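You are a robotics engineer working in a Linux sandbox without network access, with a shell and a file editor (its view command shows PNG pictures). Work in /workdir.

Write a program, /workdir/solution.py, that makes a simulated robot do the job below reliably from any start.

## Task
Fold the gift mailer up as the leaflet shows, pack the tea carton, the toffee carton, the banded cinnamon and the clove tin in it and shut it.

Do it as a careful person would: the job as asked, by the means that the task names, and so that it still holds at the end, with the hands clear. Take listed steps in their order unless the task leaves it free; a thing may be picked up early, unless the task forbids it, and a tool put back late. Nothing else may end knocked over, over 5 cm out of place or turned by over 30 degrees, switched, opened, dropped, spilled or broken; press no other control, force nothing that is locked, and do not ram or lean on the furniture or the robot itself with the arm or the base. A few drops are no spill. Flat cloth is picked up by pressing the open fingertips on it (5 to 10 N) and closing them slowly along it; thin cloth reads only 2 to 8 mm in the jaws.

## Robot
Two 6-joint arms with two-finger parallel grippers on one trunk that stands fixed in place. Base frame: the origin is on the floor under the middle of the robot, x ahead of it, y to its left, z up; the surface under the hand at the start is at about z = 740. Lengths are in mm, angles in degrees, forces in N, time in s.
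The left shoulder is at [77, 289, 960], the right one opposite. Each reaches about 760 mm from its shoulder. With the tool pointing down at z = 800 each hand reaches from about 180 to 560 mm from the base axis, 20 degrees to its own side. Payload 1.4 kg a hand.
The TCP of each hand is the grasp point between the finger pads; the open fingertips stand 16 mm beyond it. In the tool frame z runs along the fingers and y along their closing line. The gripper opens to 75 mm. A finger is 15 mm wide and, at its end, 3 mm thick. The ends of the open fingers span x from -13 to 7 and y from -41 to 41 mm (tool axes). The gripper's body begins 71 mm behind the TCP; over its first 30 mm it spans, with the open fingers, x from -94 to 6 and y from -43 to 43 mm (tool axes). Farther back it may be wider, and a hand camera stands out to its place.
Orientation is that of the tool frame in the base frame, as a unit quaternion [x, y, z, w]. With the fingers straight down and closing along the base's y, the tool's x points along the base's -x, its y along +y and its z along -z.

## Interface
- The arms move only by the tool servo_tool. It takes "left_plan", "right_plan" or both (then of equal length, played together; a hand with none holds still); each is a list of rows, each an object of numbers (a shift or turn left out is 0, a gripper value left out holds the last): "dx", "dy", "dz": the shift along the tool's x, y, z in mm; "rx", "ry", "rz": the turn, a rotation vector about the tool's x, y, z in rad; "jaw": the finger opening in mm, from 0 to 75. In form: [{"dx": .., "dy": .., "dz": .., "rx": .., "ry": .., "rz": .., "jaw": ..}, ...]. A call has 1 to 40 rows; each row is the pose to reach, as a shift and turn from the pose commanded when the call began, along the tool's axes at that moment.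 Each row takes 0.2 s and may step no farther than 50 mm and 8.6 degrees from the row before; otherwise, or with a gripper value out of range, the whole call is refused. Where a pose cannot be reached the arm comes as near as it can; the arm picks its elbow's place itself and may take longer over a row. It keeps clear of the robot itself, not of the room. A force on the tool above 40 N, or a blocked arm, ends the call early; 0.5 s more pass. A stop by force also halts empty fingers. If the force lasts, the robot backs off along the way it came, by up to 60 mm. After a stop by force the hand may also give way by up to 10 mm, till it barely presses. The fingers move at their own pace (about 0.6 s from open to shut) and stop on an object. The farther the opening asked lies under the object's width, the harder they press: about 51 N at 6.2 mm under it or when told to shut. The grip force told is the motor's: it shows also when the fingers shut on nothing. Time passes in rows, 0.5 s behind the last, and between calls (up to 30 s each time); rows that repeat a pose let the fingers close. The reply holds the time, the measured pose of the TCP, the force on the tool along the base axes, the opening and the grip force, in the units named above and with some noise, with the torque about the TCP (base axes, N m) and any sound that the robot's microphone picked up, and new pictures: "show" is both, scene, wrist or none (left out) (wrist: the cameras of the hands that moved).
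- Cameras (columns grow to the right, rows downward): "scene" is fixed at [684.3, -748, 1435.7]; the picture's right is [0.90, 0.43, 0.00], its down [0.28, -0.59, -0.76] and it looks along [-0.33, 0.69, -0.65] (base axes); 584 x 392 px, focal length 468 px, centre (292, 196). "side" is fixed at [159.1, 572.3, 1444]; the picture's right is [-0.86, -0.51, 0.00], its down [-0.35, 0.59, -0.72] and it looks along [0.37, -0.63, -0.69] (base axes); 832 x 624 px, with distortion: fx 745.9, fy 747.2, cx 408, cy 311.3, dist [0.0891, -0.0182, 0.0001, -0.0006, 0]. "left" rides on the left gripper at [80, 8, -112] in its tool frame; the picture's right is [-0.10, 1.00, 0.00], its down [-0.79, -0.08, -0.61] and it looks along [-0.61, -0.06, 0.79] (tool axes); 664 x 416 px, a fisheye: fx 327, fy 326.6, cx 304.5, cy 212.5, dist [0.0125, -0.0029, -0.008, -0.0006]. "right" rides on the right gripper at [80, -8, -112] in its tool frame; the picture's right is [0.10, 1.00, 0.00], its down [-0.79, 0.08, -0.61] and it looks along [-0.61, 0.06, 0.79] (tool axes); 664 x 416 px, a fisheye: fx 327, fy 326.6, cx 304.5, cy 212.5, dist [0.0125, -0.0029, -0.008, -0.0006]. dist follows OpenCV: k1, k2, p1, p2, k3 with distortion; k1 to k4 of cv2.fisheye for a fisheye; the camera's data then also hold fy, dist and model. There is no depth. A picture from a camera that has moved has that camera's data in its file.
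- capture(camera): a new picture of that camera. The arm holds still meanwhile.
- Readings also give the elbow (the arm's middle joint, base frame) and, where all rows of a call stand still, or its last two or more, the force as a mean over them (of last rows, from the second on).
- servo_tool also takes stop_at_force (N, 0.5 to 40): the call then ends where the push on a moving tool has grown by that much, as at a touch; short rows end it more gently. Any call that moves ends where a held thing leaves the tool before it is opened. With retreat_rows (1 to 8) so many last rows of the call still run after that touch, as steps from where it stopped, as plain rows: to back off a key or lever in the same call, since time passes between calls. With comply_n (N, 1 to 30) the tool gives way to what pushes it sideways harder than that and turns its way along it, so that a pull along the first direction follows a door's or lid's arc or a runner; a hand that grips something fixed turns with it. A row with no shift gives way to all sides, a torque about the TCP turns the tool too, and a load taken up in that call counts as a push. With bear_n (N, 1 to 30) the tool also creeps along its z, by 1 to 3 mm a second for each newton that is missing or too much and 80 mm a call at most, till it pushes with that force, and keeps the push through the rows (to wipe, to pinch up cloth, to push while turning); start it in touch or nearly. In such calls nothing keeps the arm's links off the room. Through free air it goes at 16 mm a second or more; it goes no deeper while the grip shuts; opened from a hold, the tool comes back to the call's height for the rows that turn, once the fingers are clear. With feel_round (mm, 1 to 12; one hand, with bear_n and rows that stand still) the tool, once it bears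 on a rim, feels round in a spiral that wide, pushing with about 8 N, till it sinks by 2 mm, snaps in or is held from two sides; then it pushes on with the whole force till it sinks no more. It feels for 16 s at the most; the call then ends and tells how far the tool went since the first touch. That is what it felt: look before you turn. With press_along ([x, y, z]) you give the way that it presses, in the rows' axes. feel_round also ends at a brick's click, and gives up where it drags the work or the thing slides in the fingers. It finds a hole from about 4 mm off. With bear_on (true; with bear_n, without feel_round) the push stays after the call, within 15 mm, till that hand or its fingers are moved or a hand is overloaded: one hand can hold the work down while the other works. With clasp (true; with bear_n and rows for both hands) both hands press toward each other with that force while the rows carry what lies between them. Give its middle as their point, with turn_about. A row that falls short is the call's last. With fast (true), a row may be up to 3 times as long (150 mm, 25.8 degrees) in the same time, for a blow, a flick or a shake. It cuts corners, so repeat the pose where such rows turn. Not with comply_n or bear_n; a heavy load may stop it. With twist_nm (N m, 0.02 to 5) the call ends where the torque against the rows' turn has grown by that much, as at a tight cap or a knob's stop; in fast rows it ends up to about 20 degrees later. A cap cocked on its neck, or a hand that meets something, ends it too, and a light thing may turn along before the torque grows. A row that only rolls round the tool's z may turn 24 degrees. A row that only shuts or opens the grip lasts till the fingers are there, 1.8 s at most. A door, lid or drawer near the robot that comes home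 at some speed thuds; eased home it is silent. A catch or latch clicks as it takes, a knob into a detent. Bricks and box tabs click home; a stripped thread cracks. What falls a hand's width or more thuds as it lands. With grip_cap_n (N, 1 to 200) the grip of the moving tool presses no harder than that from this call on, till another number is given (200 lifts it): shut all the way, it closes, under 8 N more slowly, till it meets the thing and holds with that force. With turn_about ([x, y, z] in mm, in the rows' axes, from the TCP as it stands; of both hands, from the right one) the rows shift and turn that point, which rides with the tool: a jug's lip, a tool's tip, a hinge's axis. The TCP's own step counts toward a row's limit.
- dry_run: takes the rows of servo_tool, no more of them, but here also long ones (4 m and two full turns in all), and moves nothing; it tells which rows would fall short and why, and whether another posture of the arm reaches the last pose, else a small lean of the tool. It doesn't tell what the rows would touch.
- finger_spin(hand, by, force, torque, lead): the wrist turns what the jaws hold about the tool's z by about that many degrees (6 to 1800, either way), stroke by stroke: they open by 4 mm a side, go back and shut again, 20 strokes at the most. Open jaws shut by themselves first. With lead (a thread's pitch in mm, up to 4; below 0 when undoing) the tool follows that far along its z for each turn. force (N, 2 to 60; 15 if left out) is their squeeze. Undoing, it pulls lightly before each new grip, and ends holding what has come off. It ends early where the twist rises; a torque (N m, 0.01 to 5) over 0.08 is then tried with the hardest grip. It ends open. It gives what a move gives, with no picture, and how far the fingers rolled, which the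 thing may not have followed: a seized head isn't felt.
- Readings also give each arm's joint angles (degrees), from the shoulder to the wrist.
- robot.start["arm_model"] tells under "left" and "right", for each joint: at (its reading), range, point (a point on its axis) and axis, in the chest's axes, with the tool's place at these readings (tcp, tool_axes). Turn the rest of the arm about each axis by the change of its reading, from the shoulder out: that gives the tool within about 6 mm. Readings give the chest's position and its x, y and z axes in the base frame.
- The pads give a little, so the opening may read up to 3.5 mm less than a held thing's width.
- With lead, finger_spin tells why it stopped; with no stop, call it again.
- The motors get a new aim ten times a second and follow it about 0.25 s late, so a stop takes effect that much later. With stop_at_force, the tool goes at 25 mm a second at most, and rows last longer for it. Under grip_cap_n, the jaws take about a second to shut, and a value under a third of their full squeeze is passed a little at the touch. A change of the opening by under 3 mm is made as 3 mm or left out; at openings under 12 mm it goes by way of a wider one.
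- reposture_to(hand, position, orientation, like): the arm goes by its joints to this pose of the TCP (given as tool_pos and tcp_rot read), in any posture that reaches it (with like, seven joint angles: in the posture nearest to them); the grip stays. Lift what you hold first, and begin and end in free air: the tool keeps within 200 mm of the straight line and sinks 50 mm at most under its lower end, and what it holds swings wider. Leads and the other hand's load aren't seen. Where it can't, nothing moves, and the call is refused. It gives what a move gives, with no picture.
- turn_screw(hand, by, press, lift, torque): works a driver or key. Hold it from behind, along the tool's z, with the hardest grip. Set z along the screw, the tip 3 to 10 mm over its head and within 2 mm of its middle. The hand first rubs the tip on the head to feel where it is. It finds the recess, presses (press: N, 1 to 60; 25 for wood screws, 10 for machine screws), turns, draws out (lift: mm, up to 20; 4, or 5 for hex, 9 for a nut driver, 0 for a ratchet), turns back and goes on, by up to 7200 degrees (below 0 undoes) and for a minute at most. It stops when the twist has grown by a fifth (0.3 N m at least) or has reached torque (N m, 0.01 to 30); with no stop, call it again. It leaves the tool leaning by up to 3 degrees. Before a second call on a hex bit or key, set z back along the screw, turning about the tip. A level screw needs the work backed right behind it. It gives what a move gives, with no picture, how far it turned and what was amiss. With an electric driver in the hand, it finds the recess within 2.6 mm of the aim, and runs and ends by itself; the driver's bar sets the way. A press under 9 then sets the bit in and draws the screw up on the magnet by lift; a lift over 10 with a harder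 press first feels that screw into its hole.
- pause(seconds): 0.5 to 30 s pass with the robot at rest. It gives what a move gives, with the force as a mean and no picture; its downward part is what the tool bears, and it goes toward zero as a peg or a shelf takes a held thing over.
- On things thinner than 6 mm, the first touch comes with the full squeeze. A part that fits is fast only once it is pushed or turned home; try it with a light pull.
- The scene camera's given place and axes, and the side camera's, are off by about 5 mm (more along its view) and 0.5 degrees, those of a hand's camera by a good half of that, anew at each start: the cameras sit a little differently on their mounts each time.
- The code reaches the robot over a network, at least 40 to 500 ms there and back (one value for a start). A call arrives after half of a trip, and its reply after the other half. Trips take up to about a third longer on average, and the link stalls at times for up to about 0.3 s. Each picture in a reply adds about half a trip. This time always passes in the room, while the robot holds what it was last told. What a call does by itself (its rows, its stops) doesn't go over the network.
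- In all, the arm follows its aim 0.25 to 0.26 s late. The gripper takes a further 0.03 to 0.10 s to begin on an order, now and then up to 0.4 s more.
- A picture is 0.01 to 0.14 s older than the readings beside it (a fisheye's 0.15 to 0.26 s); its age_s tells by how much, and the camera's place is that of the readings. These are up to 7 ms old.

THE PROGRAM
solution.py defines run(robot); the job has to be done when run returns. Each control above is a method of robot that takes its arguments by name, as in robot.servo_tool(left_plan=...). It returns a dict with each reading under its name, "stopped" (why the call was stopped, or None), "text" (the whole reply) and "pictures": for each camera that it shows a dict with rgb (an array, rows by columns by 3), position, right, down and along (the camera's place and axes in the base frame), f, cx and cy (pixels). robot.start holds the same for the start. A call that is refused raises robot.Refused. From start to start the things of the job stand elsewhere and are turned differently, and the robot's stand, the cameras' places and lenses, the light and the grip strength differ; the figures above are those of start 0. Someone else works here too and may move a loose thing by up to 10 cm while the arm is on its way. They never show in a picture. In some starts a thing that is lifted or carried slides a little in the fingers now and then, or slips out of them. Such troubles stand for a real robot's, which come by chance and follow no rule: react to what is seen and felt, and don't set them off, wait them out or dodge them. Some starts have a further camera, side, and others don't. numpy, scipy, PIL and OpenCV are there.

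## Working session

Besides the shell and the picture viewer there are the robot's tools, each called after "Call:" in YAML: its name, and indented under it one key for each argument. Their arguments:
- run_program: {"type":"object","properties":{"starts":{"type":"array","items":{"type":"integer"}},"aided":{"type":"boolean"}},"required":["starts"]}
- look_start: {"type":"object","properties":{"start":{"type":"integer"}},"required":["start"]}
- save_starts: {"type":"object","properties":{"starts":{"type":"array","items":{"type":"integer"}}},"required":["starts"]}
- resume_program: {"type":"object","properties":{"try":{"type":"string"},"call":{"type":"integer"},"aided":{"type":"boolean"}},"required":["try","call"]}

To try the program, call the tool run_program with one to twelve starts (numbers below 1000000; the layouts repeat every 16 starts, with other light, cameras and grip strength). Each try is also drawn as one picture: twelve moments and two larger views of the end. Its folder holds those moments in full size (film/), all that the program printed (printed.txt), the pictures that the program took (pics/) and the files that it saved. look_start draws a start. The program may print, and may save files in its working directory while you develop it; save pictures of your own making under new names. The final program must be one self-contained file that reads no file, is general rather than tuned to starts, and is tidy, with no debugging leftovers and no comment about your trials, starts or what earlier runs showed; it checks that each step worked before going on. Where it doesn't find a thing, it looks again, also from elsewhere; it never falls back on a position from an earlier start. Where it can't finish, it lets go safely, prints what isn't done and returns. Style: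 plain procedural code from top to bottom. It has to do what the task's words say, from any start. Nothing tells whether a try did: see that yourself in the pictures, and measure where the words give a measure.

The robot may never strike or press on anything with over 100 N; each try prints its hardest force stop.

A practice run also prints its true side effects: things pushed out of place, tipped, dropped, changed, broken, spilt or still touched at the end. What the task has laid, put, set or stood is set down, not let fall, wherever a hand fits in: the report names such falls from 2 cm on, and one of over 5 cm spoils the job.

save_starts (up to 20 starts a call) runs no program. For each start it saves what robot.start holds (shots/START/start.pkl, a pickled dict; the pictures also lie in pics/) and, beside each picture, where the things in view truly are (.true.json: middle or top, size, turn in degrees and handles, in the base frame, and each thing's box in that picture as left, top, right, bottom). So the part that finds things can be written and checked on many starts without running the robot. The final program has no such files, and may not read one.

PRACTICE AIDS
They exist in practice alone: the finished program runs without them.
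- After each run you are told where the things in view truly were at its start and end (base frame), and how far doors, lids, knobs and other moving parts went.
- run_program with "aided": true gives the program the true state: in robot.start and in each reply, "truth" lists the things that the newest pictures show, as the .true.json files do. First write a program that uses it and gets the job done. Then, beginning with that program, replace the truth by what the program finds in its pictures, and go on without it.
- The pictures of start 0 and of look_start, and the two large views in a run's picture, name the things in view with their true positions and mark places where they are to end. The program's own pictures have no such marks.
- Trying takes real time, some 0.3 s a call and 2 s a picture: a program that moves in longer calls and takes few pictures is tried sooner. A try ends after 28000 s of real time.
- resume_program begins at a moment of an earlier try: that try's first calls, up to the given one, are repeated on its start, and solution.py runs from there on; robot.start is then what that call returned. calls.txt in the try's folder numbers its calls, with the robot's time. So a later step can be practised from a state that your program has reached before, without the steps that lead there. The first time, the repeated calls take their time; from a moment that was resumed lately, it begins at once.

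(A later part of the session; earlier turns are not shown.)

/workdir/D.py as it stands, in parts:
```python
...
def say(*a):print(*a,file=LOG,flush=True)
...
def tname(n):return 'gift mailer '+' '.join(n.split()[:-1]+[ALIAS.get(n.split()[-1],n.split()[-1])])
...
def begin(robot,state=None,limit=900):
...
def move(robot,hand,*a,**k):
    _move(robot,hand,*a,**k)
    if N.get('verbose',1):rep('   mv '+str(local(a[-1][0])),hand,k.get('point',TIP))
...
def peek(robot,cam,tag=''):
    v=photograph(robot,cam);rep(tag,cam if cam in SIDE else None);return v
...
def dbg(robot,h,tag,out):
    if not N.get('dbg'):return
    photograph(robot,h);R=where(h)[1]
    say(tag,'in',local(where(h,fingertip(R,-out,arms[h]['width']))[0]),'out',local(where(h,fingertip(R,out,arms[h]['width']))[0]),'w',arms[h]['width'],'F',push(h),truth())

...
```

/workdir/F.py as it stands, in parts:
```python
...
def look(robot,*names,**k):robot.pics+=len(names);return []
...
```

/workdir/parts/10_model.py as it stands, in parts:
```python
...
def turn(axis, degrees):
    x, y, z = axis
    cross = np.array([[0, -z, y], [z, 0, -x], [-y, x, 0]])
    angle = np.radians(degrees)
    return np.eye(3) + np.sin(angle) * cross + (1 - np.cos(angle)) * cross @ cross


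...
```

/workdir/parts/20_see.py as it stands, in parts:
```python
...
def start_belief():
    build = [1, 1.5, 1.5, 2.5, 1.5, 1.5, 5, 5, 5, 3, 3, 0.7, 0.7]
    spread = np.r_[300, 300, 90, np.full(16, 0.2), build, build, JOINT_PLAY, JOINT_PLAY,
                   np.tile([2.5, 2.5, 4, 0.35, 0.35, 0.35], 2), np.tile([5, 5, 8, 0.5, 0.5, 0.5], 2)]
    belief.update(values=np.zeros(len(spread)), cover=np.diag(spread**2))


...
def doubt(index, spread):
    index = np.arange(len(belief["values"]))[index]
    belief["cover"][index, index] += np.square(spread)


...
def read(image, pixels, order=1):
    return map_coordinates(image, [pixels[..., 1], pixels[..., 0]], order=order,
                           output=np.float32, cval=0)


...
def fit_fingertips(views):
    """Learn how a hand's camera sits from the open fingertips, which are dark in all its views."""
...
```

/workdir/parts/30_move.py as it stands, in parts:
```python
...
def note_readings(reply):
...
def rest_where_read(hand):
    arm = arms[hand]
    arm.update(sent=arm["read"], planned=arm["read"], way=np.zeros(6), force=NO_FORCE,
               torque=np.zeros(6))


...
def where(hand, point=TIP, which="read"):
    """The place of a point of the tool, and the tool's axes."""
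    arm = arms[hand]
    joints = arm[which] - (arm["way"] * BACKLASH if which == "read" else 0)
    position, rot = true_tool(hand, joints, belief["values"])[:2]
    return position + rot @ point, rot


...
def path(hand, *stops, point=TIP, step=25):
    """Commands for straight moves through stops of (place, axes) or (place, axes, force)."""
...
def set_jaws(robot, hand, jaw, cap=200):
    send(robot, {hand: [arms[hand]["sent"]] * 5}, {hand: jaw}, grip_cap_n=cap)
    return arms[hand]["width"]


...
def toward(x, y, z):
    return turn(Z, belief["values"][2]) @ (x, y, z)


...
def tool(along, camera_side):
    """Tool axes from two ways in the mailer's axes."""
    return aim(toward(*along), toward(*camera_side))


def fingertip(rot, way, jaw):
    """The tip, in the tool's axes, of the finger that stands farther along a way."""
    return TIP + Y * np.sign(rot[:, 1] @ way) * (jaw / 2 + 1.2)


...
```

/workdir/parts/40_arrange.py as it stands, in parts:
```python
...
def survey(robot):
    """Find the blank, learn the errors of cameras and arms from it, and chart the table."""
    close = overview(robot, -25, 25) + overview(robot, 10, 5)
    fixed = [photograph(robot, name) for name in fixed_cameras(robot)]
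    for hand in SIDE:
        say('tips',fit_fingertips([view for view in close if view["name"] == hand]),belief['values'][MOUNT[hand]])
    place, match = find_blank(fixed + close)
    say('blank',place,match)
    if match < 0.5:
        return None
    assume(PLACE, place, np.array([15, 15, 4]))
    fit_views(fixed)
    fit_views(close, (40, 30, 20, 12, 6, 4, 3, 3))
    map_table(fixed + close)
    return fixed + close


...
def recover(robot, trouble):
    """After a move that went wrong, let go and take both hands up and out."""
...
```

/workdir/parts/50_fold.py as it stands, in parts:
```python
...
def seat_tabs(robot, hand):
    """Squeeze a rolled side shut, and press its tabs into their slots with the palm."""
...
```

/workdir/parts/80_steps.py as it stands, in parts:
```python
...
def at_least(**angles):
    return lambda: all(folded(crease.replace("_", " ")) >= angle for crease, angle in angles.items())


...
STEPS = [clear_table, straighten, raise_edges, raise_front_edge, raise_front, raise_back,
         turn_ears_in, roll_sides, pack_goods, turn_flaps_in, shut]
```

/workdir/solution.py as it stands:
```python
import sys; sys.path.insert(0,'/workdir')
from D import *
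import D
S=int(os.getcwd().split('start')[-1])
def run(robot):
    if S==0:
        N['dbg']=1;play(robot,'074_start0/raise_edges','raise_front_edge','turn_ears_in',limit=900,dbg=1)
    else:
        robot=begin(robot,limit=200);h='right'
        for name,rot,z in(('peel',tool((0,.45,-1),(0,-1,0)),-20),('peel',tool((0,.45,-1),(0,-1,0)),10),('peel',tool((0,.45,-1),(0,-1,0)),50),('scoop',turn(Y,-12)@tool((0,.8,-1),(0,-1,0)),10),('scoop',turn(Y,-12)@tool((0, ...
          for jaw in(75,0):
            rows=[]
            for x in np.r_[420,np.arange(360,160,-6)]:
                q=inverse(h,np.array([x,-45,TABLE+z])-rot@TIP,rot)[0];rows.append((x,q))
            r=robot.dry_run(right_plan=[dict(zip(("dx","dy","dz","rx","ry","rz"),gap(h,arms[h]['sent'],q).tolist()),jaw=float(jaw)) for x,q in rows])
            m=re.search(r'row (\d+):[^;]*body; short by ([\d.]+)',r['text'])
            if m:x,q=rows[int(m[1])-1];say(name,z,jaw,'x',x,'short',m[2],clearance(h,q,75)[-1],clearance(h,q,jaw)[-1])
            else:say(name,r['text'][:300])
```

```bash
cd /workdir && cat parts/60_pack* parts/70_shut* parts/80_steps* && cat lg.sh show.py
```

```text
# ----------------------------------------------------------------- packing
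# Three goods lie side by side on the mailer's floor, and the tin on the tea carton.

PACKING = {"banded cinnamon": (4, -57, CARD), "toffee carton": (6, 49, CARD),
           "tea carton": (6, -8, CARD), "clove tin": (16, -6, CARD + 20)}


def pack(robot, hand, name):
    grip = take(robot, hand, name, [holding()])
    if grip is None:
        return False
    spot = np.array(PACKING[name])
    hold = holding(roll=spot[1] / 7)

    def goal(side=0):
        return np.r_[at(*spot + side * Y), belief["values"][2]]

    move(robot, hand, grip_at(*grip, 35), point=GRIP, step=12, settle=0, patience=0)
    travel(robot, hand, *grip_at(np.r_[at(0, 230 * SIDE[hand], 0), goal()[3]], hold, 85), GRIP,
           settle=0, patience=0)
    move(robot, hand, grip_at(goal(), hold, 85 - spot[2]), point=GRIP, settle=2, patience=0)
    doubt(PLACE, (2, 2, 1))
    look(robot, hand)
    move(robot, hand, grip_at(goal(), hold, 70 - spot[2]), point=GRIP, patience=0)
    set_down(robot, hand, name, goal(), hold)
    move(robot, hand, grip_at(goal(), hold, 85 - spot[2]), point=GRIP, settle=0)
    move(robot, hand, grip_at(np.r_[at(0, 230 * SIDE[hand], 0), goal()[3]], hold, 95), point=GRIP,
         step=35, jaw=75)
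    return True


# ---------------------------------------------------------------- shutting

def fold_wing(robot, hand, angle=160):
    """Draw a wing round with one finger, then squeeze it against the lid to set."""
    side, wing = SIDE[hand], hand + " wing"
    rot = tool((0, -side, -0.58), (0, 0, -1))
    point = fingertip(rot, toward(-1, 0, 0), 56)

    def stop(angle, moment):
        return against(wing, wing, (176, 131 * side, -3), angle, rot, moment)

    start = folded(wing)
    place = stop(start - 28, 0)[0]
    move(robot, hand, (place + toward(0, 55 * side, 30), rot), (place, rot), point=point, jaw=56, step=35)
    move(robot, hand, *[stop(part, 90) for part in steps(start, 125, 8)], point=point, step=10)
    peek(robot,'scene','125')
    jaw = 3 + 38 * np.tan(np.radians(180 - angle))
    middle = on("lid", (176, 55 * side, jaw / 2 - CARD / 2))
    move(robot, hand, (middle, rot), jaw=jaw, grip_cap_n=200, settle=3)
    robot.pause(seconds=DWELL)
    peek(robot,'scene','max')
    move(robot, hand, (stop(135, 0)[0], rot), point=fingertip(rot, toward(-1, 0, 0), 36), jaw=36)
    move(robot, hand, *[stop(part, 0) for part in steps(125, 85, 10)],
         (stop(85, 0)[0] + toward(0, 80 * side, 30), rot), point=point, jaw=56)


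def crease_tuck(robot):
    """Grip the tuck flap and turn it as far as the wrist goes."""
    def grip(angle):
        return (on("tuck", (266, -40, 0), {"tuck": angle}),
                turn(toward(0, -1, 0), angle) @ tool((0, 0.55, -1), (0, -1, 0)))

    start = folded("tuck")
    place, rot = grip(start)
    move(robot, "right", (at(0, -170, 285), rot), (place - 60 * rot[:, 2], rot), (place, rot), jaw=50,
         step=30)
    pinch(robot, "right", 30)
    move(robot, "right", *[grip(angle) for angle in steps(start, 78, 6)])
    robot.pause(seconds=DWELL / 2)
    move(robot, "right", *[grip(angle) for angle in steps(78, 45, 6)])
    let_go(robot, "right", 30, 60)


def shut_lid(robot):
    """Press the tuck flap down, carry it in between the fingertips and press the lid home."""
    def stop(lid, tuck, force, ahead, jaw):
        rot = turn(toward(0, -1, 0), 4 + 0.58 * lid) @ tool((0, 0.45, -1), (0, -1, 0))
        near = on("tuck", (274, -25, -2), {"lid": lid, "tuck": tuck})
        return (near - rot @ (fingertip(rot, toward(-1, 0, 0), jaw) - TIP), rot,
                toward(ahead, 0, -force), jaw)

    start = folded("tuck")
    place, rot = stop(0, start, 0, 0, 75)[:2]
    move(robot, "right", (place + toward(-15, -30, 45), rot), (place + 8 * Z, rot), jaw=75, step=25)
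    follow(robot, "right", [stop(7, 65, 2.5, 0.9, 75), stop(7, 85, 4.5, 1.6, 75),
                            stop(7, 105, 5, 1.7, 66), stop(8, 122, 5, 1.7, 52),
                            stop(10, 132, 5, 1, 38)], most=3)
    follow(robot, "right", [stop(lid, 132, 4.5, 0, 38) for lid in (18, 28, 38, 48, 58, 66, 72, 72)],
           most=5)
    peek(robot,'scene','in')
    rot = tool((0.1, -0.95, -1), (0, 1, 0))

    def press(lid, force):
        return on("lid", (205, 58, -2), {"lid": lid}), rot, -force * Z

    move(robot, "left", (press(62, 0)[0] + toward(10, 60, 70), rot), press(58, 0), jaw=0, step=30)
    move(robot, "left", press(74, 3.5), step=8)
    peek(robot,'scene','held')
    place, rot = where("right")
    point = fingertip(rot, toward(-1, 0, 0), 56)
    move(robot, "right", (place, rot), settle=2)
    move(robot, "right", (at(-52, -25, 73), rot), point=point, jaw=56, step=6, settle=3)
    peek(robot,'scene','open')
    lift_off(robot, "right", 90)
    rot = tool((0.1, -0.95, -1), (0, 1, 0))
    peek(robot,'scene','free')
    move(robot, "left", *[press(lid, 5) for lid in steps(74, 90, 5)], step=10)
    peek(robot,'scene','90')
    move(robot, "left", press(90, 15), settle=3)
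    peek(robot,'scene','pressed')
    lift_off(robot, "left", 70)



# --------------------------------------------------------------- the steps
# Each step returns the creases that it has worked on, with the angles it expects of them.

def inspect(robot, expected):
    """Measure the mailer from both sides; failing that, from above."""
    for crease, angle in expected.items():
        assume(CREASE[crease], angle, 5)
    stand_by(robot, "left", "right")
    for hand in SIDE:
        assume(PLAY[hand], 0, JOINT_PLAY)
    views = [photograph(robot, name) for name in ("left", "right", "scene")]
    if not (fit_mailer(views, expected) or fit_mailer(views + overview(robot, -25, 25), expected)):
        raise Trouble("the mailer is not seen as it should be")
    return views


def set_straight(robot):
    """Bring the mailer back to the work place if it has strayed."""
    goal = room["goal"] if folded("back") < 60 else 395 * X
    off = np.r_[(at(0, 0, 0) - goal)[:2], belief["values"][2]]
    if np.abs(off / (17, 28, 7)).max() < 1 and at(0, 0, 0)[0] > 312:
        return
    if folded("front") < 50:
        lay_blank(robot, goal)
    else:
        hand = nearest_hand(at(0, 0, 0))
        hold_front(robot, hand, 0)
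        assume(PLACE, goal, np.array([6, 6, 3]))
        move(robot, hand, front_hold(hand), step=8, settle=3)
        let_go(robot, hand, 45)
    inspect(robot, {})


def attempt(robot, work, expected, done):
    """Do a piece of work till the pictures show that it is done."""
    for _ in range(3):
        try:
            set_straight(robot)
            work()
        except Trouble as trouble:
            recover(robot, trouble)
        inspect(robot, expected)
        if done():
            return
        say('NOT DONE',expected)
    raise Trouble("could not fold: " + ", ".join(expected))


def at_least(**angles):
    return lambda: all(folded(crease.replace("_", " ")) >= angle for crease, angle in angles.items())


def raise_edges(robot):
    inspect(robot, {})
    for hand, side in SIDE.items():
        crease = f"{hand} inner"
        attempt(robot, lambda: peel(robot, hand, crease, (0, 233.7 * side, 0), side_tool(hand, 0, 0.08), 52, 7, 16),
                {crease: 21}, lambda: folded(crease) > 12)


def raise_front_edge(robot):
    attempt(robot, lambda: peel(robot, "right", "front", (-119.2, -45, 0), tool((0, 0.45, -1), (0, -1, 0)), 46, 11, 17),
            {"front": 16}, lambda: folded("front") > 10)


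def raise_front(robot):
    for hand in SIDE:
        doubt(CREASE[f"{hand} front ear"], 1)

    def work():
        fold_front(robot)
        for hand in SIDE:
            assume(CREASE[f"{hand} front ear"], -15, 4)

    attempt(robot, work, {"front": 87, "back": 22}, lambda: folded("front") > 76 and folded("back") > 14)


def raise_back(robot):
    def work():
        fold_back(robot)
        assume(CREASE["left inner"], 14, 5)
        for hand in SIDE:
            assume(CREASE[f"{hand} back ear"], -16, 4)

    attempt(robot, work, {"back": 88}, lambda: folded("back") > 76)


def turn_ears_in(robot):
    for hand in SIDE:
        ears = {f"{hand} {wall} ear": wall for wall in ("back", "front")}

        def work():
            hold_front(robot, OTHER[hand])
            for ear, wall in ears.items():
                if folded(ear) < 76:
                    fold_ear(robot, hand, wall)
            stand_by(robot, hand)
            let_go(robot, OTHER[hand], 45)
            doubt([CREASE["front"], CREASE["back"]], 7)

        attempt(robot, work, dict.fromkeys(ears, 90), lambda: min(map(folded, ears)) >= 76)


def roll_sides(robot):
    for hand in ("right", "left"):
        def work():
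            hold_front(robot, OTHER[hand])
            if folded("back") < 85:
                stand_lid_up(robot, hand)
                stand_by(robot, hand)
                assume(CREASE["back"], 87, 5)
                glance(robot, hand)
            roll_side(robot, hand)
            say('seat',seat_tabs(robot, hand))
            let_go(robot, hand, 25, 55)
            stand_by(robot, hand)
            let_go(robot, OTHER[hand], 45)

        work()
        if "click" not in sounds:
            raise Trouble(f"the {hand} tabs did not click")
        for crease in ("outer", "top", "inner", "front ear", "back ear"):
            assume(CREASE[f"{hand} {crease}"], 90, 0.5)
        assume(CREASE["front"], 90, 1)
        assume(CREASE["back"], 89, 1.5)
        inspect(robot, {})
        save(hand + 'side')


def pack_goods(robot):
    set_straight(robot)
    for name in PACKING:
        hand = nearest_hand(room[name])
        if not pack(robot, hand, name):
            raise Trouble(f"the {name} was not packed")
        inspect(robot, {})
        goods()


def turn_flaps_in(robot):
    for hand in SIDE:
        def work():
            hold_front(robot, OTHER[hand])
            fold_wing(robot, hand)
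            stand_by(robot, hand)
            let_go(robot, OTHER[hand], 45)
            doubt([CREASE["back"], CREASE["lid"]], 3)

        attempt(robot, work, {f"{hand} wing": 92}, lambda: folded(f"{hand} wing") > 82)

    def work():
        hold_front(robot, "left")
        crease_tuck(robot)
        stand_by(robot, "right")
        let_go(robot, "left", 45)
        doubt([CREASE["back"], CREASE["lid"]], 3)

    attempt(robot, work, {"tuck": 41}, lambda: folded("tuck") > 30)


def shut(robot):
    shut_lid(robot)
    assume(CREASE["tuck"], 90, 1)
    inspect(robot, {"lid": 90})


def clear_table(robot):
    views = survey(robot)
    search(robot, list(GOODS), views)
    room["goal"] = work_place()
    say('goal',room['goal'])
    distance = swept(room["goal"])
    for name in sorted(GOODS, key=lambda name: room[name][0]):
        make_ready(robot, name, distance)


def straighten(robot):
    lay_blank(robot, room["goal"])


STEPS = [clear_table, straighten, raise_edges, raise_front_edge, raise_front, raise_back,
         turn_ears_in, roll_sides, pack_goods, turn_flaps_in, shut]
#!/bin/bash
# lg.sh RUNGLOB from_regex nlines
for d in /workdir/runs/$1; do echo "== $(basename $d)"; awk "/$2/{f=1} f" $d/log.txt | head -${3:-60} | sed -E 's/ (lfe|lbe|rfe|rbe|lo|ro|lt|rt|li|ri|front|back)=(8[789]|9[012])\??(\/(8[6789]|9[0123]))?\b\??//g; s/ [a-z]+=-?[0-2]\??\/-?[0-2]\b//g; s/  +/ /g; s/array//g; s/^ ?fit \[([^]]*)\]/f \1/; s/'"'"'//g' | cut -c1-${4:-200}; done
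import sys,glob,cv2,numpy as np
# usage: show.py RUN(or -1) cols name...   names: pics ids or film ids (f03)
d=sorted(glob.glob('/workdir/runs/*'))[int(sys.argv[1])] if sys.argv[1][0]=='-' else glob.glob(f'/workdir/runs/{sys.argv[1]}*')[0]
cols=int(sys.argv[2]);fs=[]
allp=sorted(glob.glob(d+'/pics/*.png'))
for n in sys.argv[3:]:
    if n[0]=='f':fs+=sorted(glob.glob(d+f'/film/{n[1:]}*.png'))
    elif n[0]=='L':fs+=allp[-int(n[1:]):]
    elif n[0]=='D':fs+=sorted(glob.glob(d+f'/{n[1:]}*.jpg'))
    else:fs+=sorted(glob.glob(d+f'/pics/{n}*.png'))
W=min(664,1992//cols);H=W*416//664;ims=[]
for f in fs:
    im=cv2.imread(f);k=min(W/im.shape[1],H/im.shape[0]);im=cv2.resize(im,None,fx=k,fy=k,interpolation=cv2.INTER_AREA);im=(255*(im/255.)**.8).astype(np.uint8)
    c=np.zeros((H,W,3),np.uint8);c[:im.shape[0],:im.shape[1]]=im[:H,:W];cv2.putText(c,f.split('/')[-1][:-4],(3,14),0,.5,(0,255,255),1);ims.append(c)
while len(ims)%cols:ims.append(ims[0]*0)
cv2.imwrite('/tmp/g.png',np.vstack([np.hstack(ims[i:i+cols]) for i in range(0,len(ims),cols)]))
```

View /workdir/start0/pics/000_side.png

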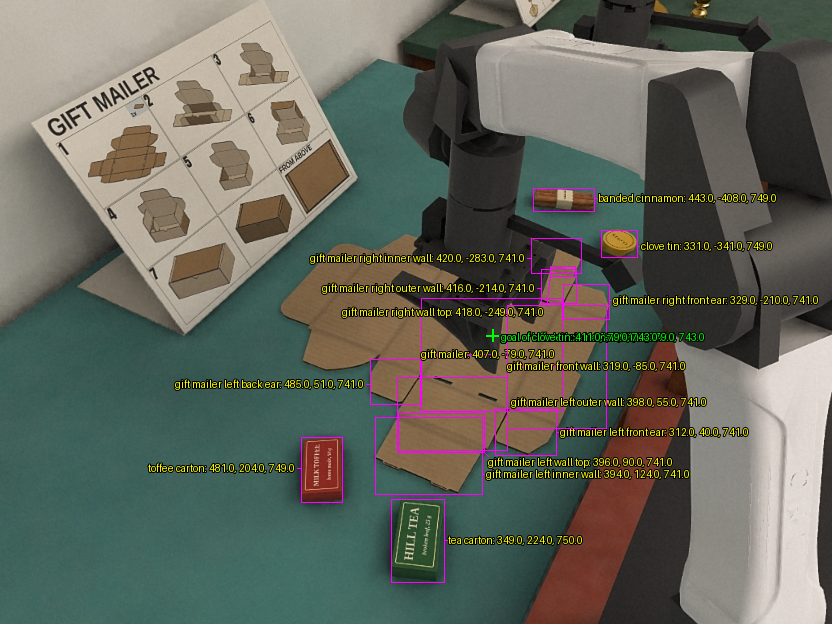

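```bash
cd /workdir && python - <<'E'
import re
def sub(f,a,b):
    s=open(f).read();assert a in s,(f,a);open(f,'w').write(s.replace(a,b))
sub('parts/40_arrange.py',"""        say('tips',fit_fingertips([view for view in close if view["name"] == hand]),belief['values'][MOUNT[hand]])""","""        fit_fingertips([view for view in close if view["name"] == hand])""")
sub('parts/80_steps.py',"say('seat',seat_tabs(robot, hand))","seat_tabs(robot, hand)")
s=open('parts/80_steps.py').read()
s=re.sub(r'def at_least.*?\n\n\n','',s,flags=re.S);open('parts/80_steps.py','w').write(s)
open('parts/90_run.py','w').write('''

def run(robot):
    start_belief()
    arms.update({hand: {"jaw": 75} for hand in SIDE})
    note_readings(robot.start)
    for hand in SIDE:
        rest_where_read(hand)
    for number, step in enumerate(STEPS):
        try:
            step(robot)
        except (Trouble, robot.Refused) as trouble:
            recover(robot, trouble)
            print("not done:", ", ".join(left.__name__.replace("_", " ") for left in STEPS[number:]))
            return
    print("done")
''')
open('build.py','w').write('''import glob,re,sys
src=''.join(open(f).read() for f in sorted(glob.glob('/workdir/parts/*.py')))
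src=re.sub(r'(?m)^ *(say|rep|peek|dbg|save|goods|jd|tell)\\(.*\\n','',src)
compile(src,'s','exec')
open(sys.argv[1] if len(sys.argv)>1 else '/workdir/solution.py','w').write(src)
print(len(src.splitlines()),'lines; long:',[i+1 for i,l in enumerate(src.splitlines()) if len(l)>100])
''')
E
python build.py /tmp/sol.py; ./lg.sh '076_start0' . 70 220
```

```text
1768 lines; long: [223, 439, 571, 583, 767, 776, 993, 1010, 1011, 1081, 1105, 1106, 1113, 1124, 1136, 1137, 1142, 1212, 1261, 1316, 1516, 1535, 1630, 1635, 1648, 1766]
== 076_start0
f 23ri 288 0.33 mis 0.005 [386 -15 1][383.7 -14.8 0.7] li=22/22 ri=22/21
12N in [-49.3 -46.1 4.1] out [-126.7 -46.2 1.9] w 75.0 F [ 0.5 1.2 -14.7] [386 -15 1] li=22 ri=22
bear in [-54.7 -49.1 1.5] out [-131.8 -49.2 0.1] w 74.7 F [ -1.3 0.5 -17.5] [386 -15 1] li=22 ri=22
shut in [-63.4 -48.7 2.6] out [-125.8 -48.3 1.1] w 60.0 F [ -1.6 -0. -15.8] [383 -15 1] li=22 ri=22
rolled in [-60.1 -49.4 2.4] out [-98.2 -48.9 38.5] w 50.1 F [ -2.5 0.7 -16.3] [383 -16 1] li=22 ri=22
peel 60.0 50.1
f 24le, 25ri, 26sc 1632 0.31 mis 0.001 [382 -16 1][380.2 -17.7 0.7] front=0?/10 li=22/21 ri=22/21
NOT DONE {front: 16}
f 27ri 311 0.49 mis 0.006 [382 -16 1][380.1 -17.6 0.7] front=0/4 li=22/22 ri=22/21
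12N in [-49.4 -48.1 4.3] out [-126.7 -48. 2.2] w 75.0 F [ 0.1 0.6 -12.9] [382 -16 1] li=22 ri=22
bear in [-54.7 -49.8 1.7] out [-131.8 -49.8 0.4] w 74.7 F [ -1.4 0.2 -16.7] [382 -16 1] li=22 ri=22
shut in [-62.4 -49.9 2.7] out [-125.1 -49.4 1.3] w 60.3 F [ -1.6 0.1 -16.3] [379 -17 1] li=22 ri=22
rolled in [-58.1 -50.6 1.8] out [-97.1 -50.4 38.2] w 51.0 F [ -2.2 0.6 -15.5] [379 -17 1] li=22 ri=22
peel 60.3 51.0
f 28le, 29ri, 30sc 1642 0.32 mis 0.001 [378 -18 1][375.9 -19.2 0.5] front=0?/10 li=22/21 ri=22/21
NOT DONE {front: 16}
f 31ri 317 0.47 mis 0.006 [378 -18 1][375.9 -19.1 0.5] front=0/3 li=22/21 ri=22/21
12N in [-48.9 -47.1 4.5] out [-126.2 -46.9 2.2] w 75.0 F [ 0.2 0.8 -13.5] [378 -18 1] li=22 ri=22
bear in [-54.8 -50.3 1.7] out [-131.9 -49.8 0.4] w 74.7 F [ -1.4 0.2 -16.6] [377 -18 1] li=22 ri=22
shut in [-64.3 -49.5 2.4] out [-125.8 -48.9 1.1] w 59.1 F [ -1.6 -0.2 -15.3] [375 -19 1] li=22 ri=22
rolled in [-58.3 -49.3 1.6] out [-97.6 -48.9 37.8] w 51.0 F [ -2.2 0.6 -15.3] [375 -19 1] li=22 ri=22
peel 59.1 51.0
f 32le, 33ri, 34sc 1667 0.32 mis 0.001 [374 -20 0][371.7 -21. 0.4] front=0?/6 li=22/21 ri=22/21
NOT DONE {front: 16}
TROUBLE could not fold: front
[374 -20 0][371.7 -21. 0.4] front=0?/6 li=22/21 ri=22/21
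```

```bash
cd /workdir && grep -n "peel" runs/074_start*/log.txt | head -20; diff <(sed -n '/^def peel/,/^def against/p' parts/50_fold.py) /dev/null | head -5; grep -rn "def peel" runs/0[4-7]*/solution.py | head
```

```text
1,30d0
< def peel(robot, hand, panel, edge, rot, angle, squeeze, bear, gap=5, share=0.15):
<     """Raise a flat panel: one finger bears behind its crease, the other rolls its edge up."""
<     out = toward(*PANELS[panel][1])
<     hinge = np.cross(out, Z)
```

```bash
cd /workdir && cat /tmp/t12.py; cat F.py; cat > solution.py <<'E'
import sys; sys.path.insert(0,'/workdir')
from D import *
import D
def peel2(robot, hand, panel, edge, rot, angle, squeeze, bear, gap=5, share=0.15):
    out = toward(*PANELS[panel][1])
    hinge = np.cross(out, Z)
    rot = turn(hinge, -2) @ rot
    move(robot, hand, (on(panel, edge) - (37.5 - gap) * out + 25 * Z, rot), jaw=75, step=35, settle=2)
    doubt(PLACE,(3,3,1));look(robot, hand)
    place = on(panel, edge) - (37.5 - gap) * out
    move(robot, hand, (place, rot), (place, rot, -12 * Z), step=10)
    dbg(robot,hand,'12N',out)
    point = fingertip(rot, -out, 75 * (1 - 2 * share))
    place, rot = where(hand, point)
    press = -bear * Z
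    move(robot, hand, (place, rot, press), (place, turn(hinge, -1) @ rot, press), point=point)
    dbg(robot,hand,'bear',out)
    width = set_jaws(robot, hand, 50, cap=squeeze)
    dbg(robot,hand,'shut',out)
    point = fingertip(rot, -out, width)
    place, rot = where(hand, point)
    for parts in((0,3),(6,),(9,),(12,),(15,18),np.linspace(21,angle,8)):
        stops = [(place, turn(hinge, part) @ rot, press) for part in parts]
        move(robot, hand, *stops, point=point)
        dbg(robot,hand,'rolled %d'%parts[-1],out)
    place, rot = stops[-1][:2]
    set_jaws(robot, hand, 75)
    move(robot, hand, (place, rot), (place + 15 * Z + 5 * out, rot),
         (place + 70 * Z, turn(hinge, -angle) @ rot), point=point)
def run(robot):
    robot=begin(robot,'074_start0/raise_edges',limit=900);N['dbg']=1;N['verbose']=0
    for sq,bear,share in((10,25,0),(12,25,.08),(15,27,.08)):
        say('TRY',sq,bear,share)
        peel2(robot,"right","front",(-119.2,-45,0),tool((0,.45,-1),(0,-1,0)),44,sq,bear,share=share)
        peek(robot,'right','end')
        if T[tname('front')]['now']>10:break
E
```

```text
import sys;sys.path.insert(0,'/workdir')
from F import *
D.say=lambda *a:0;D.glance=lambda *a:0
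def pl(tag):
  for h in SIDE:
    R=[x for x in REC if x[0]==h]
    if R:print(tag,h,' '.join(f"{x[3][-1][0]:.0f}{x[3][-1][1][0]}" for x in R if x[3][-1][0]<48), 'room',round(min(x[1] for x in R)),'apart',round(min(x[4] for x in R)))
  REC.clear()
for x in(316,392):
  r=Fake(x,0,0);stand_by(r,'left','right');REC.clear()
  peel(r,'right','right inner',(0,-233.7,0),side_tool('right',0,.08),52,7,16);stand_by(r,'right');pl('strip')
  peel(r,'right','front',(-119.2,-45,0),tool((0,.45,-1),(0,-1,0)),44,10,17);stand_by(r,'right');pl('front')
  cr(front=16);fold_front(r);pl('fold');cr(front=88);stand_by(r,'left','right');report('sb')
  fold_back(r);pl('back');cr(back=88);stand_by(r,'left','right');report('sb')
  for h in SIDE:
    hold_front(r,OTHER[h]);report('hold')
    if x>350:
      for w in('back','front'):fold_ear(r,h,w);pl('ear')
    stand_by(r,h);let_go(r,OTHER[h],45);stand_by(r,OTHER[h]);pl('go')
# offline kinematic stand-in for the robot: logs reach and clearances
import sys,os;sys.path.insert(0,'/workdir');os.chdir('/tmp')
import D
from D import *
D.LOG=sys.stdout
REC=[];N['verbose']=0
_cmd=D.command
def command(hand,joints,force=NO_FORCE,point=TIP):
    c=_cmd(hand,joints,force,point);PL[c.tobytes()]=joints;return c
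PL={};D.command=command
def send(robot,plans,jaws=None,settle=1,**o):
    n=max(map(len,plans.values()))
    for i in range(n):
        for h,p in plans.items():
            a=arms[h];c=p[min(i,len(p)-1)];a['sent']=c;a['read']=PL.get(c.tobytes(),a['read']);a['jaw']=(jaws or {}).get(h,a['jaw']);a['width']=a['jaw'] if 'grip_cap_n' not in o or o['grip_cap_n']>100 else robot.width(h,a['jaw'])
        for h in plans:
            q=arms[h]['read'];r=np.minimum(q-JOINT_LOW,JOINT_HIGH-q);rs=np.minimum(arms[h]['sent']-JOINT_LOW,JOINT_HIGH-arms[h]['sent'])
            REC.append((h,r.min(),r.argmin()+1,robot.clear and clearance(h,q,arms[h]['width'])[:-1]+[clearance(h,arms[h]['sent'],75)[-1]],robot.clear and min(apart(arms['left']['read'],arms['right']['read']),apart(arms['left']['sent'],arms['right']['sent']))))
    robot.rows+=n+settle;robot.calls+=1
D.send=send
def look(robot,*names,**k):robot.pics+=len(names);return []
D.look=look;D.photograph=lambda *a:None
class Fake:
    def __init__(s,x,y,yaw,clear=True,**cr):
        s.rows=s.calls=s.pics=0;s.clear=clear;start_belief();belief['values'][:3]=x,y,yaw;REC.clear()
        for n,a in cr.items():
            for k in CREASE:
                if short(k)==n:belief['values'][CREASE[k]]=a
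        for h,g in SIDE.items():
            q=inverse(h,np.array([300,280*g,950.]),TOOL_DOWN)[0];arms[h]=dict(jaw=75.,width=75.,read=q);rest_where_read(h)
    def width(s,h,j):return 66 if j==50 else max(j,2.5)
def report(tag,skip=(),lim=12):
    for h in SIDE:
        R=[r for r in REC if r[0]==h]
        if not R:continue
        m=min(R,key=lambda r:r[1]);s=f'{tag} {h[0]} n={len(R)} room {m[1]:.0f}(J{m[2]})'
        if R[0][3]:
            s+=f' apart {min(r[4] for r in R):.0f}'
            for k in range(len(R[0][3])):
                i=min(range(len(R)),key=lambda i:R[i][3][k][0]);d,p,n=R[i][3][k]
                if d<(45 if n=='plate' else lim) and short(n) not in skip:s+=f' | {short(n)} {p} {d:.0f}@{i}'
        print(s)
    REC.clear()

def cr(**k):
    for n,a in k.items():
        for c in CREASE:
            if short(c)==n:belief['values'][CREASE[c]]=a

D.rep=lambda *a:None
def near(h,stop,pt=TIP,jaw=0,n=4):
    q=solve(h,*stop[:2],pt)[0];return ' '.join(f'{short(c[2])}:{c[1]}{c[0]:.0f}' for c in sorted(clearance(h,q,jaw))[:n])

D.peek=lambda *a:None
Fake.pause=lambda s,seconds:None
def rate(h,place,rot,pt=TIP,jaw=0,skip=(),values=None,other=True,cap=25):
    q,room=solve(h,place,rot,pt)
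    if room<4:return -99,'room'
    c=[(d-(25 if n=="plate" else 0),p,n) for d,p,n in clearance(h,q,jaw,values) if short(n) not in skip and not(n=="table" and p=="finger" and d>5)]
    c.append((room*2,'room','room'))
    if other:
        o=arms[OTHER[h]]['read'];j=arms[h]['jaw'];arms[h]['jaw']=jaw;c.append((apart(*((q,o) if h=='left' else (o,q)))-10,'arm','arm'));arms[h]['jaw']=j
    m=min(c);return m[0],f'{short(m[2])}:{m[1]}'
def scan(h,place,alongs,cams,n=5,**k):
    R=[(*rate(h,place,tool(a,c),**k),a,c) for a in alongs for c in cams]
    for r in sorted(R,key=lambda r:-r[0])[:n]:print('   ',round(r[0]),r[1],np.round(r[2],2).tolist(),np.round(r[3],2).tolist())
def vals(**k):
    v=belief['values'].copy()
    for n,a in k.items():
        for c in CREASE:
            if short(c)==n:v[CREASE[c]]=a
    return v
```

Call:
resume_program:
  try: "074_start0"
  call: 107
  aided: true

```text
start 0: the program crashed; ended at 259 s after 5 calls; force stops 0; side effects: gift is still touched; picture: runs/077_start0/film.png
truly, at the start (base frame, mm): gift mailer middle [407.0, -79.0, 741.0], turned -86.0 degrees; tea carton middle [349.0, 224.0, 750.0], turned -67.0 degrees; gift mailer inside top [411.0, -79.0, 743.0], turned -86.0 degrees; toffee carton middle [481.0, 204.0, 749.0], turned -55.0 degrees; banded cinnamon middle [443.0, -408.0, 749.0], turned 21.0 degrees; clove tin middle [331.0, -341.0, 749.0], turned -28.0 degrees; gift mailer left front ear middle [312.0, 40.0, 741.0], turned to -0.0 degrees (shut 90.0, open 0.0); gift mailer left wall top middle [396.0, 90.0, 741.0], turned to 0.0 degrees (shut 90.0, open 0.0); gift mailer left inner wall middle [394.0, 124.0, 741.0], turned to 0.0 degrees (shut 90.0, open 0.0); gift mailer left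 outer wall middle [398.0, 55.0, 741.0], turned to -0.0 degrees (shut 90.0, open 0.0); gift mailer right front ear middle [329.0, -210.0, 741.0], turned to -0.0 degrees (shut 90.0, open 0.0); gift mailer left back ear middle [485.0, 51.0, 741.0], turned to 0.0 degrees (shut 90.0, open 0.0); gift mailer right outer wall middle [416.0, -214.0, 741.0], turned to -0.0 degrees (shut 90.0, open 0.0); gift mailer right wall top middle [418.0, -249.0, 741.0], turned to 0.0 degrees (shut 90.0, open 0.0); gift mailer right inner wall middle [420.0, -283.0, 741.0], turned to 0.0 degrees (shut 90.0, open 0.0); gift mailer front wall middle [319.0, -85.0, 741.0], turned to 0.0 degrees (shut 90.0, open 0.0)
truly, at the end (base frame, mm): gift mailer middle [386.0, -15.0, 741.0], turned -89.0 degrees; tea carton middle [356.0, 388.0, 750.0], turned 0.0 degrees; gift mailer inside top [390.0, -15.0, 743.0], turned -89.0 degrees; toffee carton middle [474.0, 386.0, 749.0], turned 1.0 degrees; banded cinnamon middle [443.0, -408.0, 749.0], turned 21.0 degrees; clove tin middle [352.0, -484.0, 749.0], turned 51.0 degrees; gift mailer front wall middle [298.0, -16.0, 742.0], turned to 0.1 degrees (shut 90.0, open 0.0); gift mailer right front ear middle [301.0, -141.0, 742.0], turned to 0.0 degrees (shut 90.0, open 0.0); gift mailer right outer wall middle [388.0, -150.0, 742.0], turned to 0.4 degrees (shut 90.0, open 0.0); gift mailer right wall top middle [389.0, -185.0, 742.0], turned to -0.7 degrees (shut 90.0, open 0.0); gift mailer right inner wall middle [389.0, -217.0, 754.0], turned to 22.4 degrees (shut 90.0, open 0.0); gift mailer left front ear middle [297.0, 109.0, 742.0], turned to 0.0 degrees (shut 90.0, open 0.0); gift mailer back wall middle [474.0, -13.0, 742.0], turned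 to -0.0 degrees (shut 90.0, open 0.0); gift mailer right back ear middle [474.0, -138.0, 742.0], turned to 0.3 degrees (shut 90.0, open 0.0); gift mailer left outer wall middle [384.0, 120.0, 742.0], turned to 0.1 degrees (shut 90.0, open 0.0); gift mailer left inner wall middle [383.0, 187.0, 754.0], turned to 21.5 degrees (shut 90.0, open 0.0)
truly, parts that move: gift mailer left front ear turns from 90 (shut) to 0 (open) degrees: -0 at the start, -0 to -0 on the way, 0 at the end; gift mailer left wall top turns from 90 (shut) to 0 (open) degrees: 0 at the start, 0 to 0 on the way, 0 at the end; gift mailer left inner wall turns from 90 (shut) to 0 (open) degrees: 0 at the start, 0 to 21.5 on the way, 21.5 at the end; gift mailer left outer wall turns from 90 (shut) to 0 (open) degrees: -0 at the start, -0 to 0.1 on the way, 0.1 at the end; gift mailer right front ear turns from 90 (shut) to 0 (open) degrees: -0 at the start, -0 to -0 on the way, 0 at the end; gift mailer left back ear turns from 90 (shut) to 0 (open) degrees: 0 at the start, 0 to 0 on the way, 0 at the end; gift mailer right outer wall turns from 90 (shut) to 0 (open) degrees: -0 at the start, -0 to 0.4 on the way, 0.4 at the end; gift mailer right wall top turns from 90 (shut) to 0 (open) degrees: 0 at the start, -0.7 to 0 on the way, -0.7 at the end
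Traceback (most recent call last):
  File "solution.py", line 34, in run
    peel2(robot,"right","front",(-119.2,-45,0),tool((0,.45,-1),(0,-1,0)),44,sq,bear,share=share)
    ~~~~~^^^^^^^^^^^^^^^^^^^^^^^^^^^^^^^^^^^^^^^^^^^^^^^^^^^^^^^^^^^^^^^^^^^^^^^^^^^^^^^^^^^^^^^
  File "solution.py", line 16, in peel2
    move(robot, hand, (place, rot, press), (place, turn(hinge, -1) @ rot, press), point=point)
    ~~~~^^^^^^^^^^^^^^^^^^^^^^^^^^^^^^^^^^^^^^^^^^^^^^^^^^^^^^^^^^^^^^^^^^^^^^^^^^^^^^^^^^^^^^
  File "/workdir/D.py", line 117, in move
    _move(robot,hand,*a,**k)
    ~~~~~^^^^^^^^^^^^^^^^^^^
  File "/workdir/parts/30_move.py", line 164, in move
    send(robot, {hand: path(hand, *stops, point=point, step=step)}, jaws, **options)
    ~~~~^^^^^^^^^^^^^^^^^^^^^^^^^^^^^^^^^^^^^^^^^^^^^^^^^^^^^^^^^^^^^^^^^^^^^^^^^^^^
  File "/workdir/parts/30_move.py", line 155, in send
    raise Trouble(f"a move ended early ({reply['stopped'] or 'out of reach'})")
D.Trouble: a move ended early (out of reach)
```

```bash
cd /workdir && ./lg.sh '077_start0' . 70 220 | sed 's/ li=.*//'
```

```text
== 077_start0
TRY 10 25 0
f 23ri 288 0.3 mis 0.005 [386 -15 1][383.6 -14.2 0.7]
12N in [-49.7 -47.1 3.7] out [-126.8 -46.8 1.6] w 74.7 F [ 0.4 1. -14.4] [386 -15 1]
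!! servo_tool None right hand out of reach, approached as far as the arm can: row 6 (row 6: the arm would meet the robots body; short by 5.0 mm and 1.0 degrees) | right joints allow a turn about the tools z of: [40.0, 0.
```

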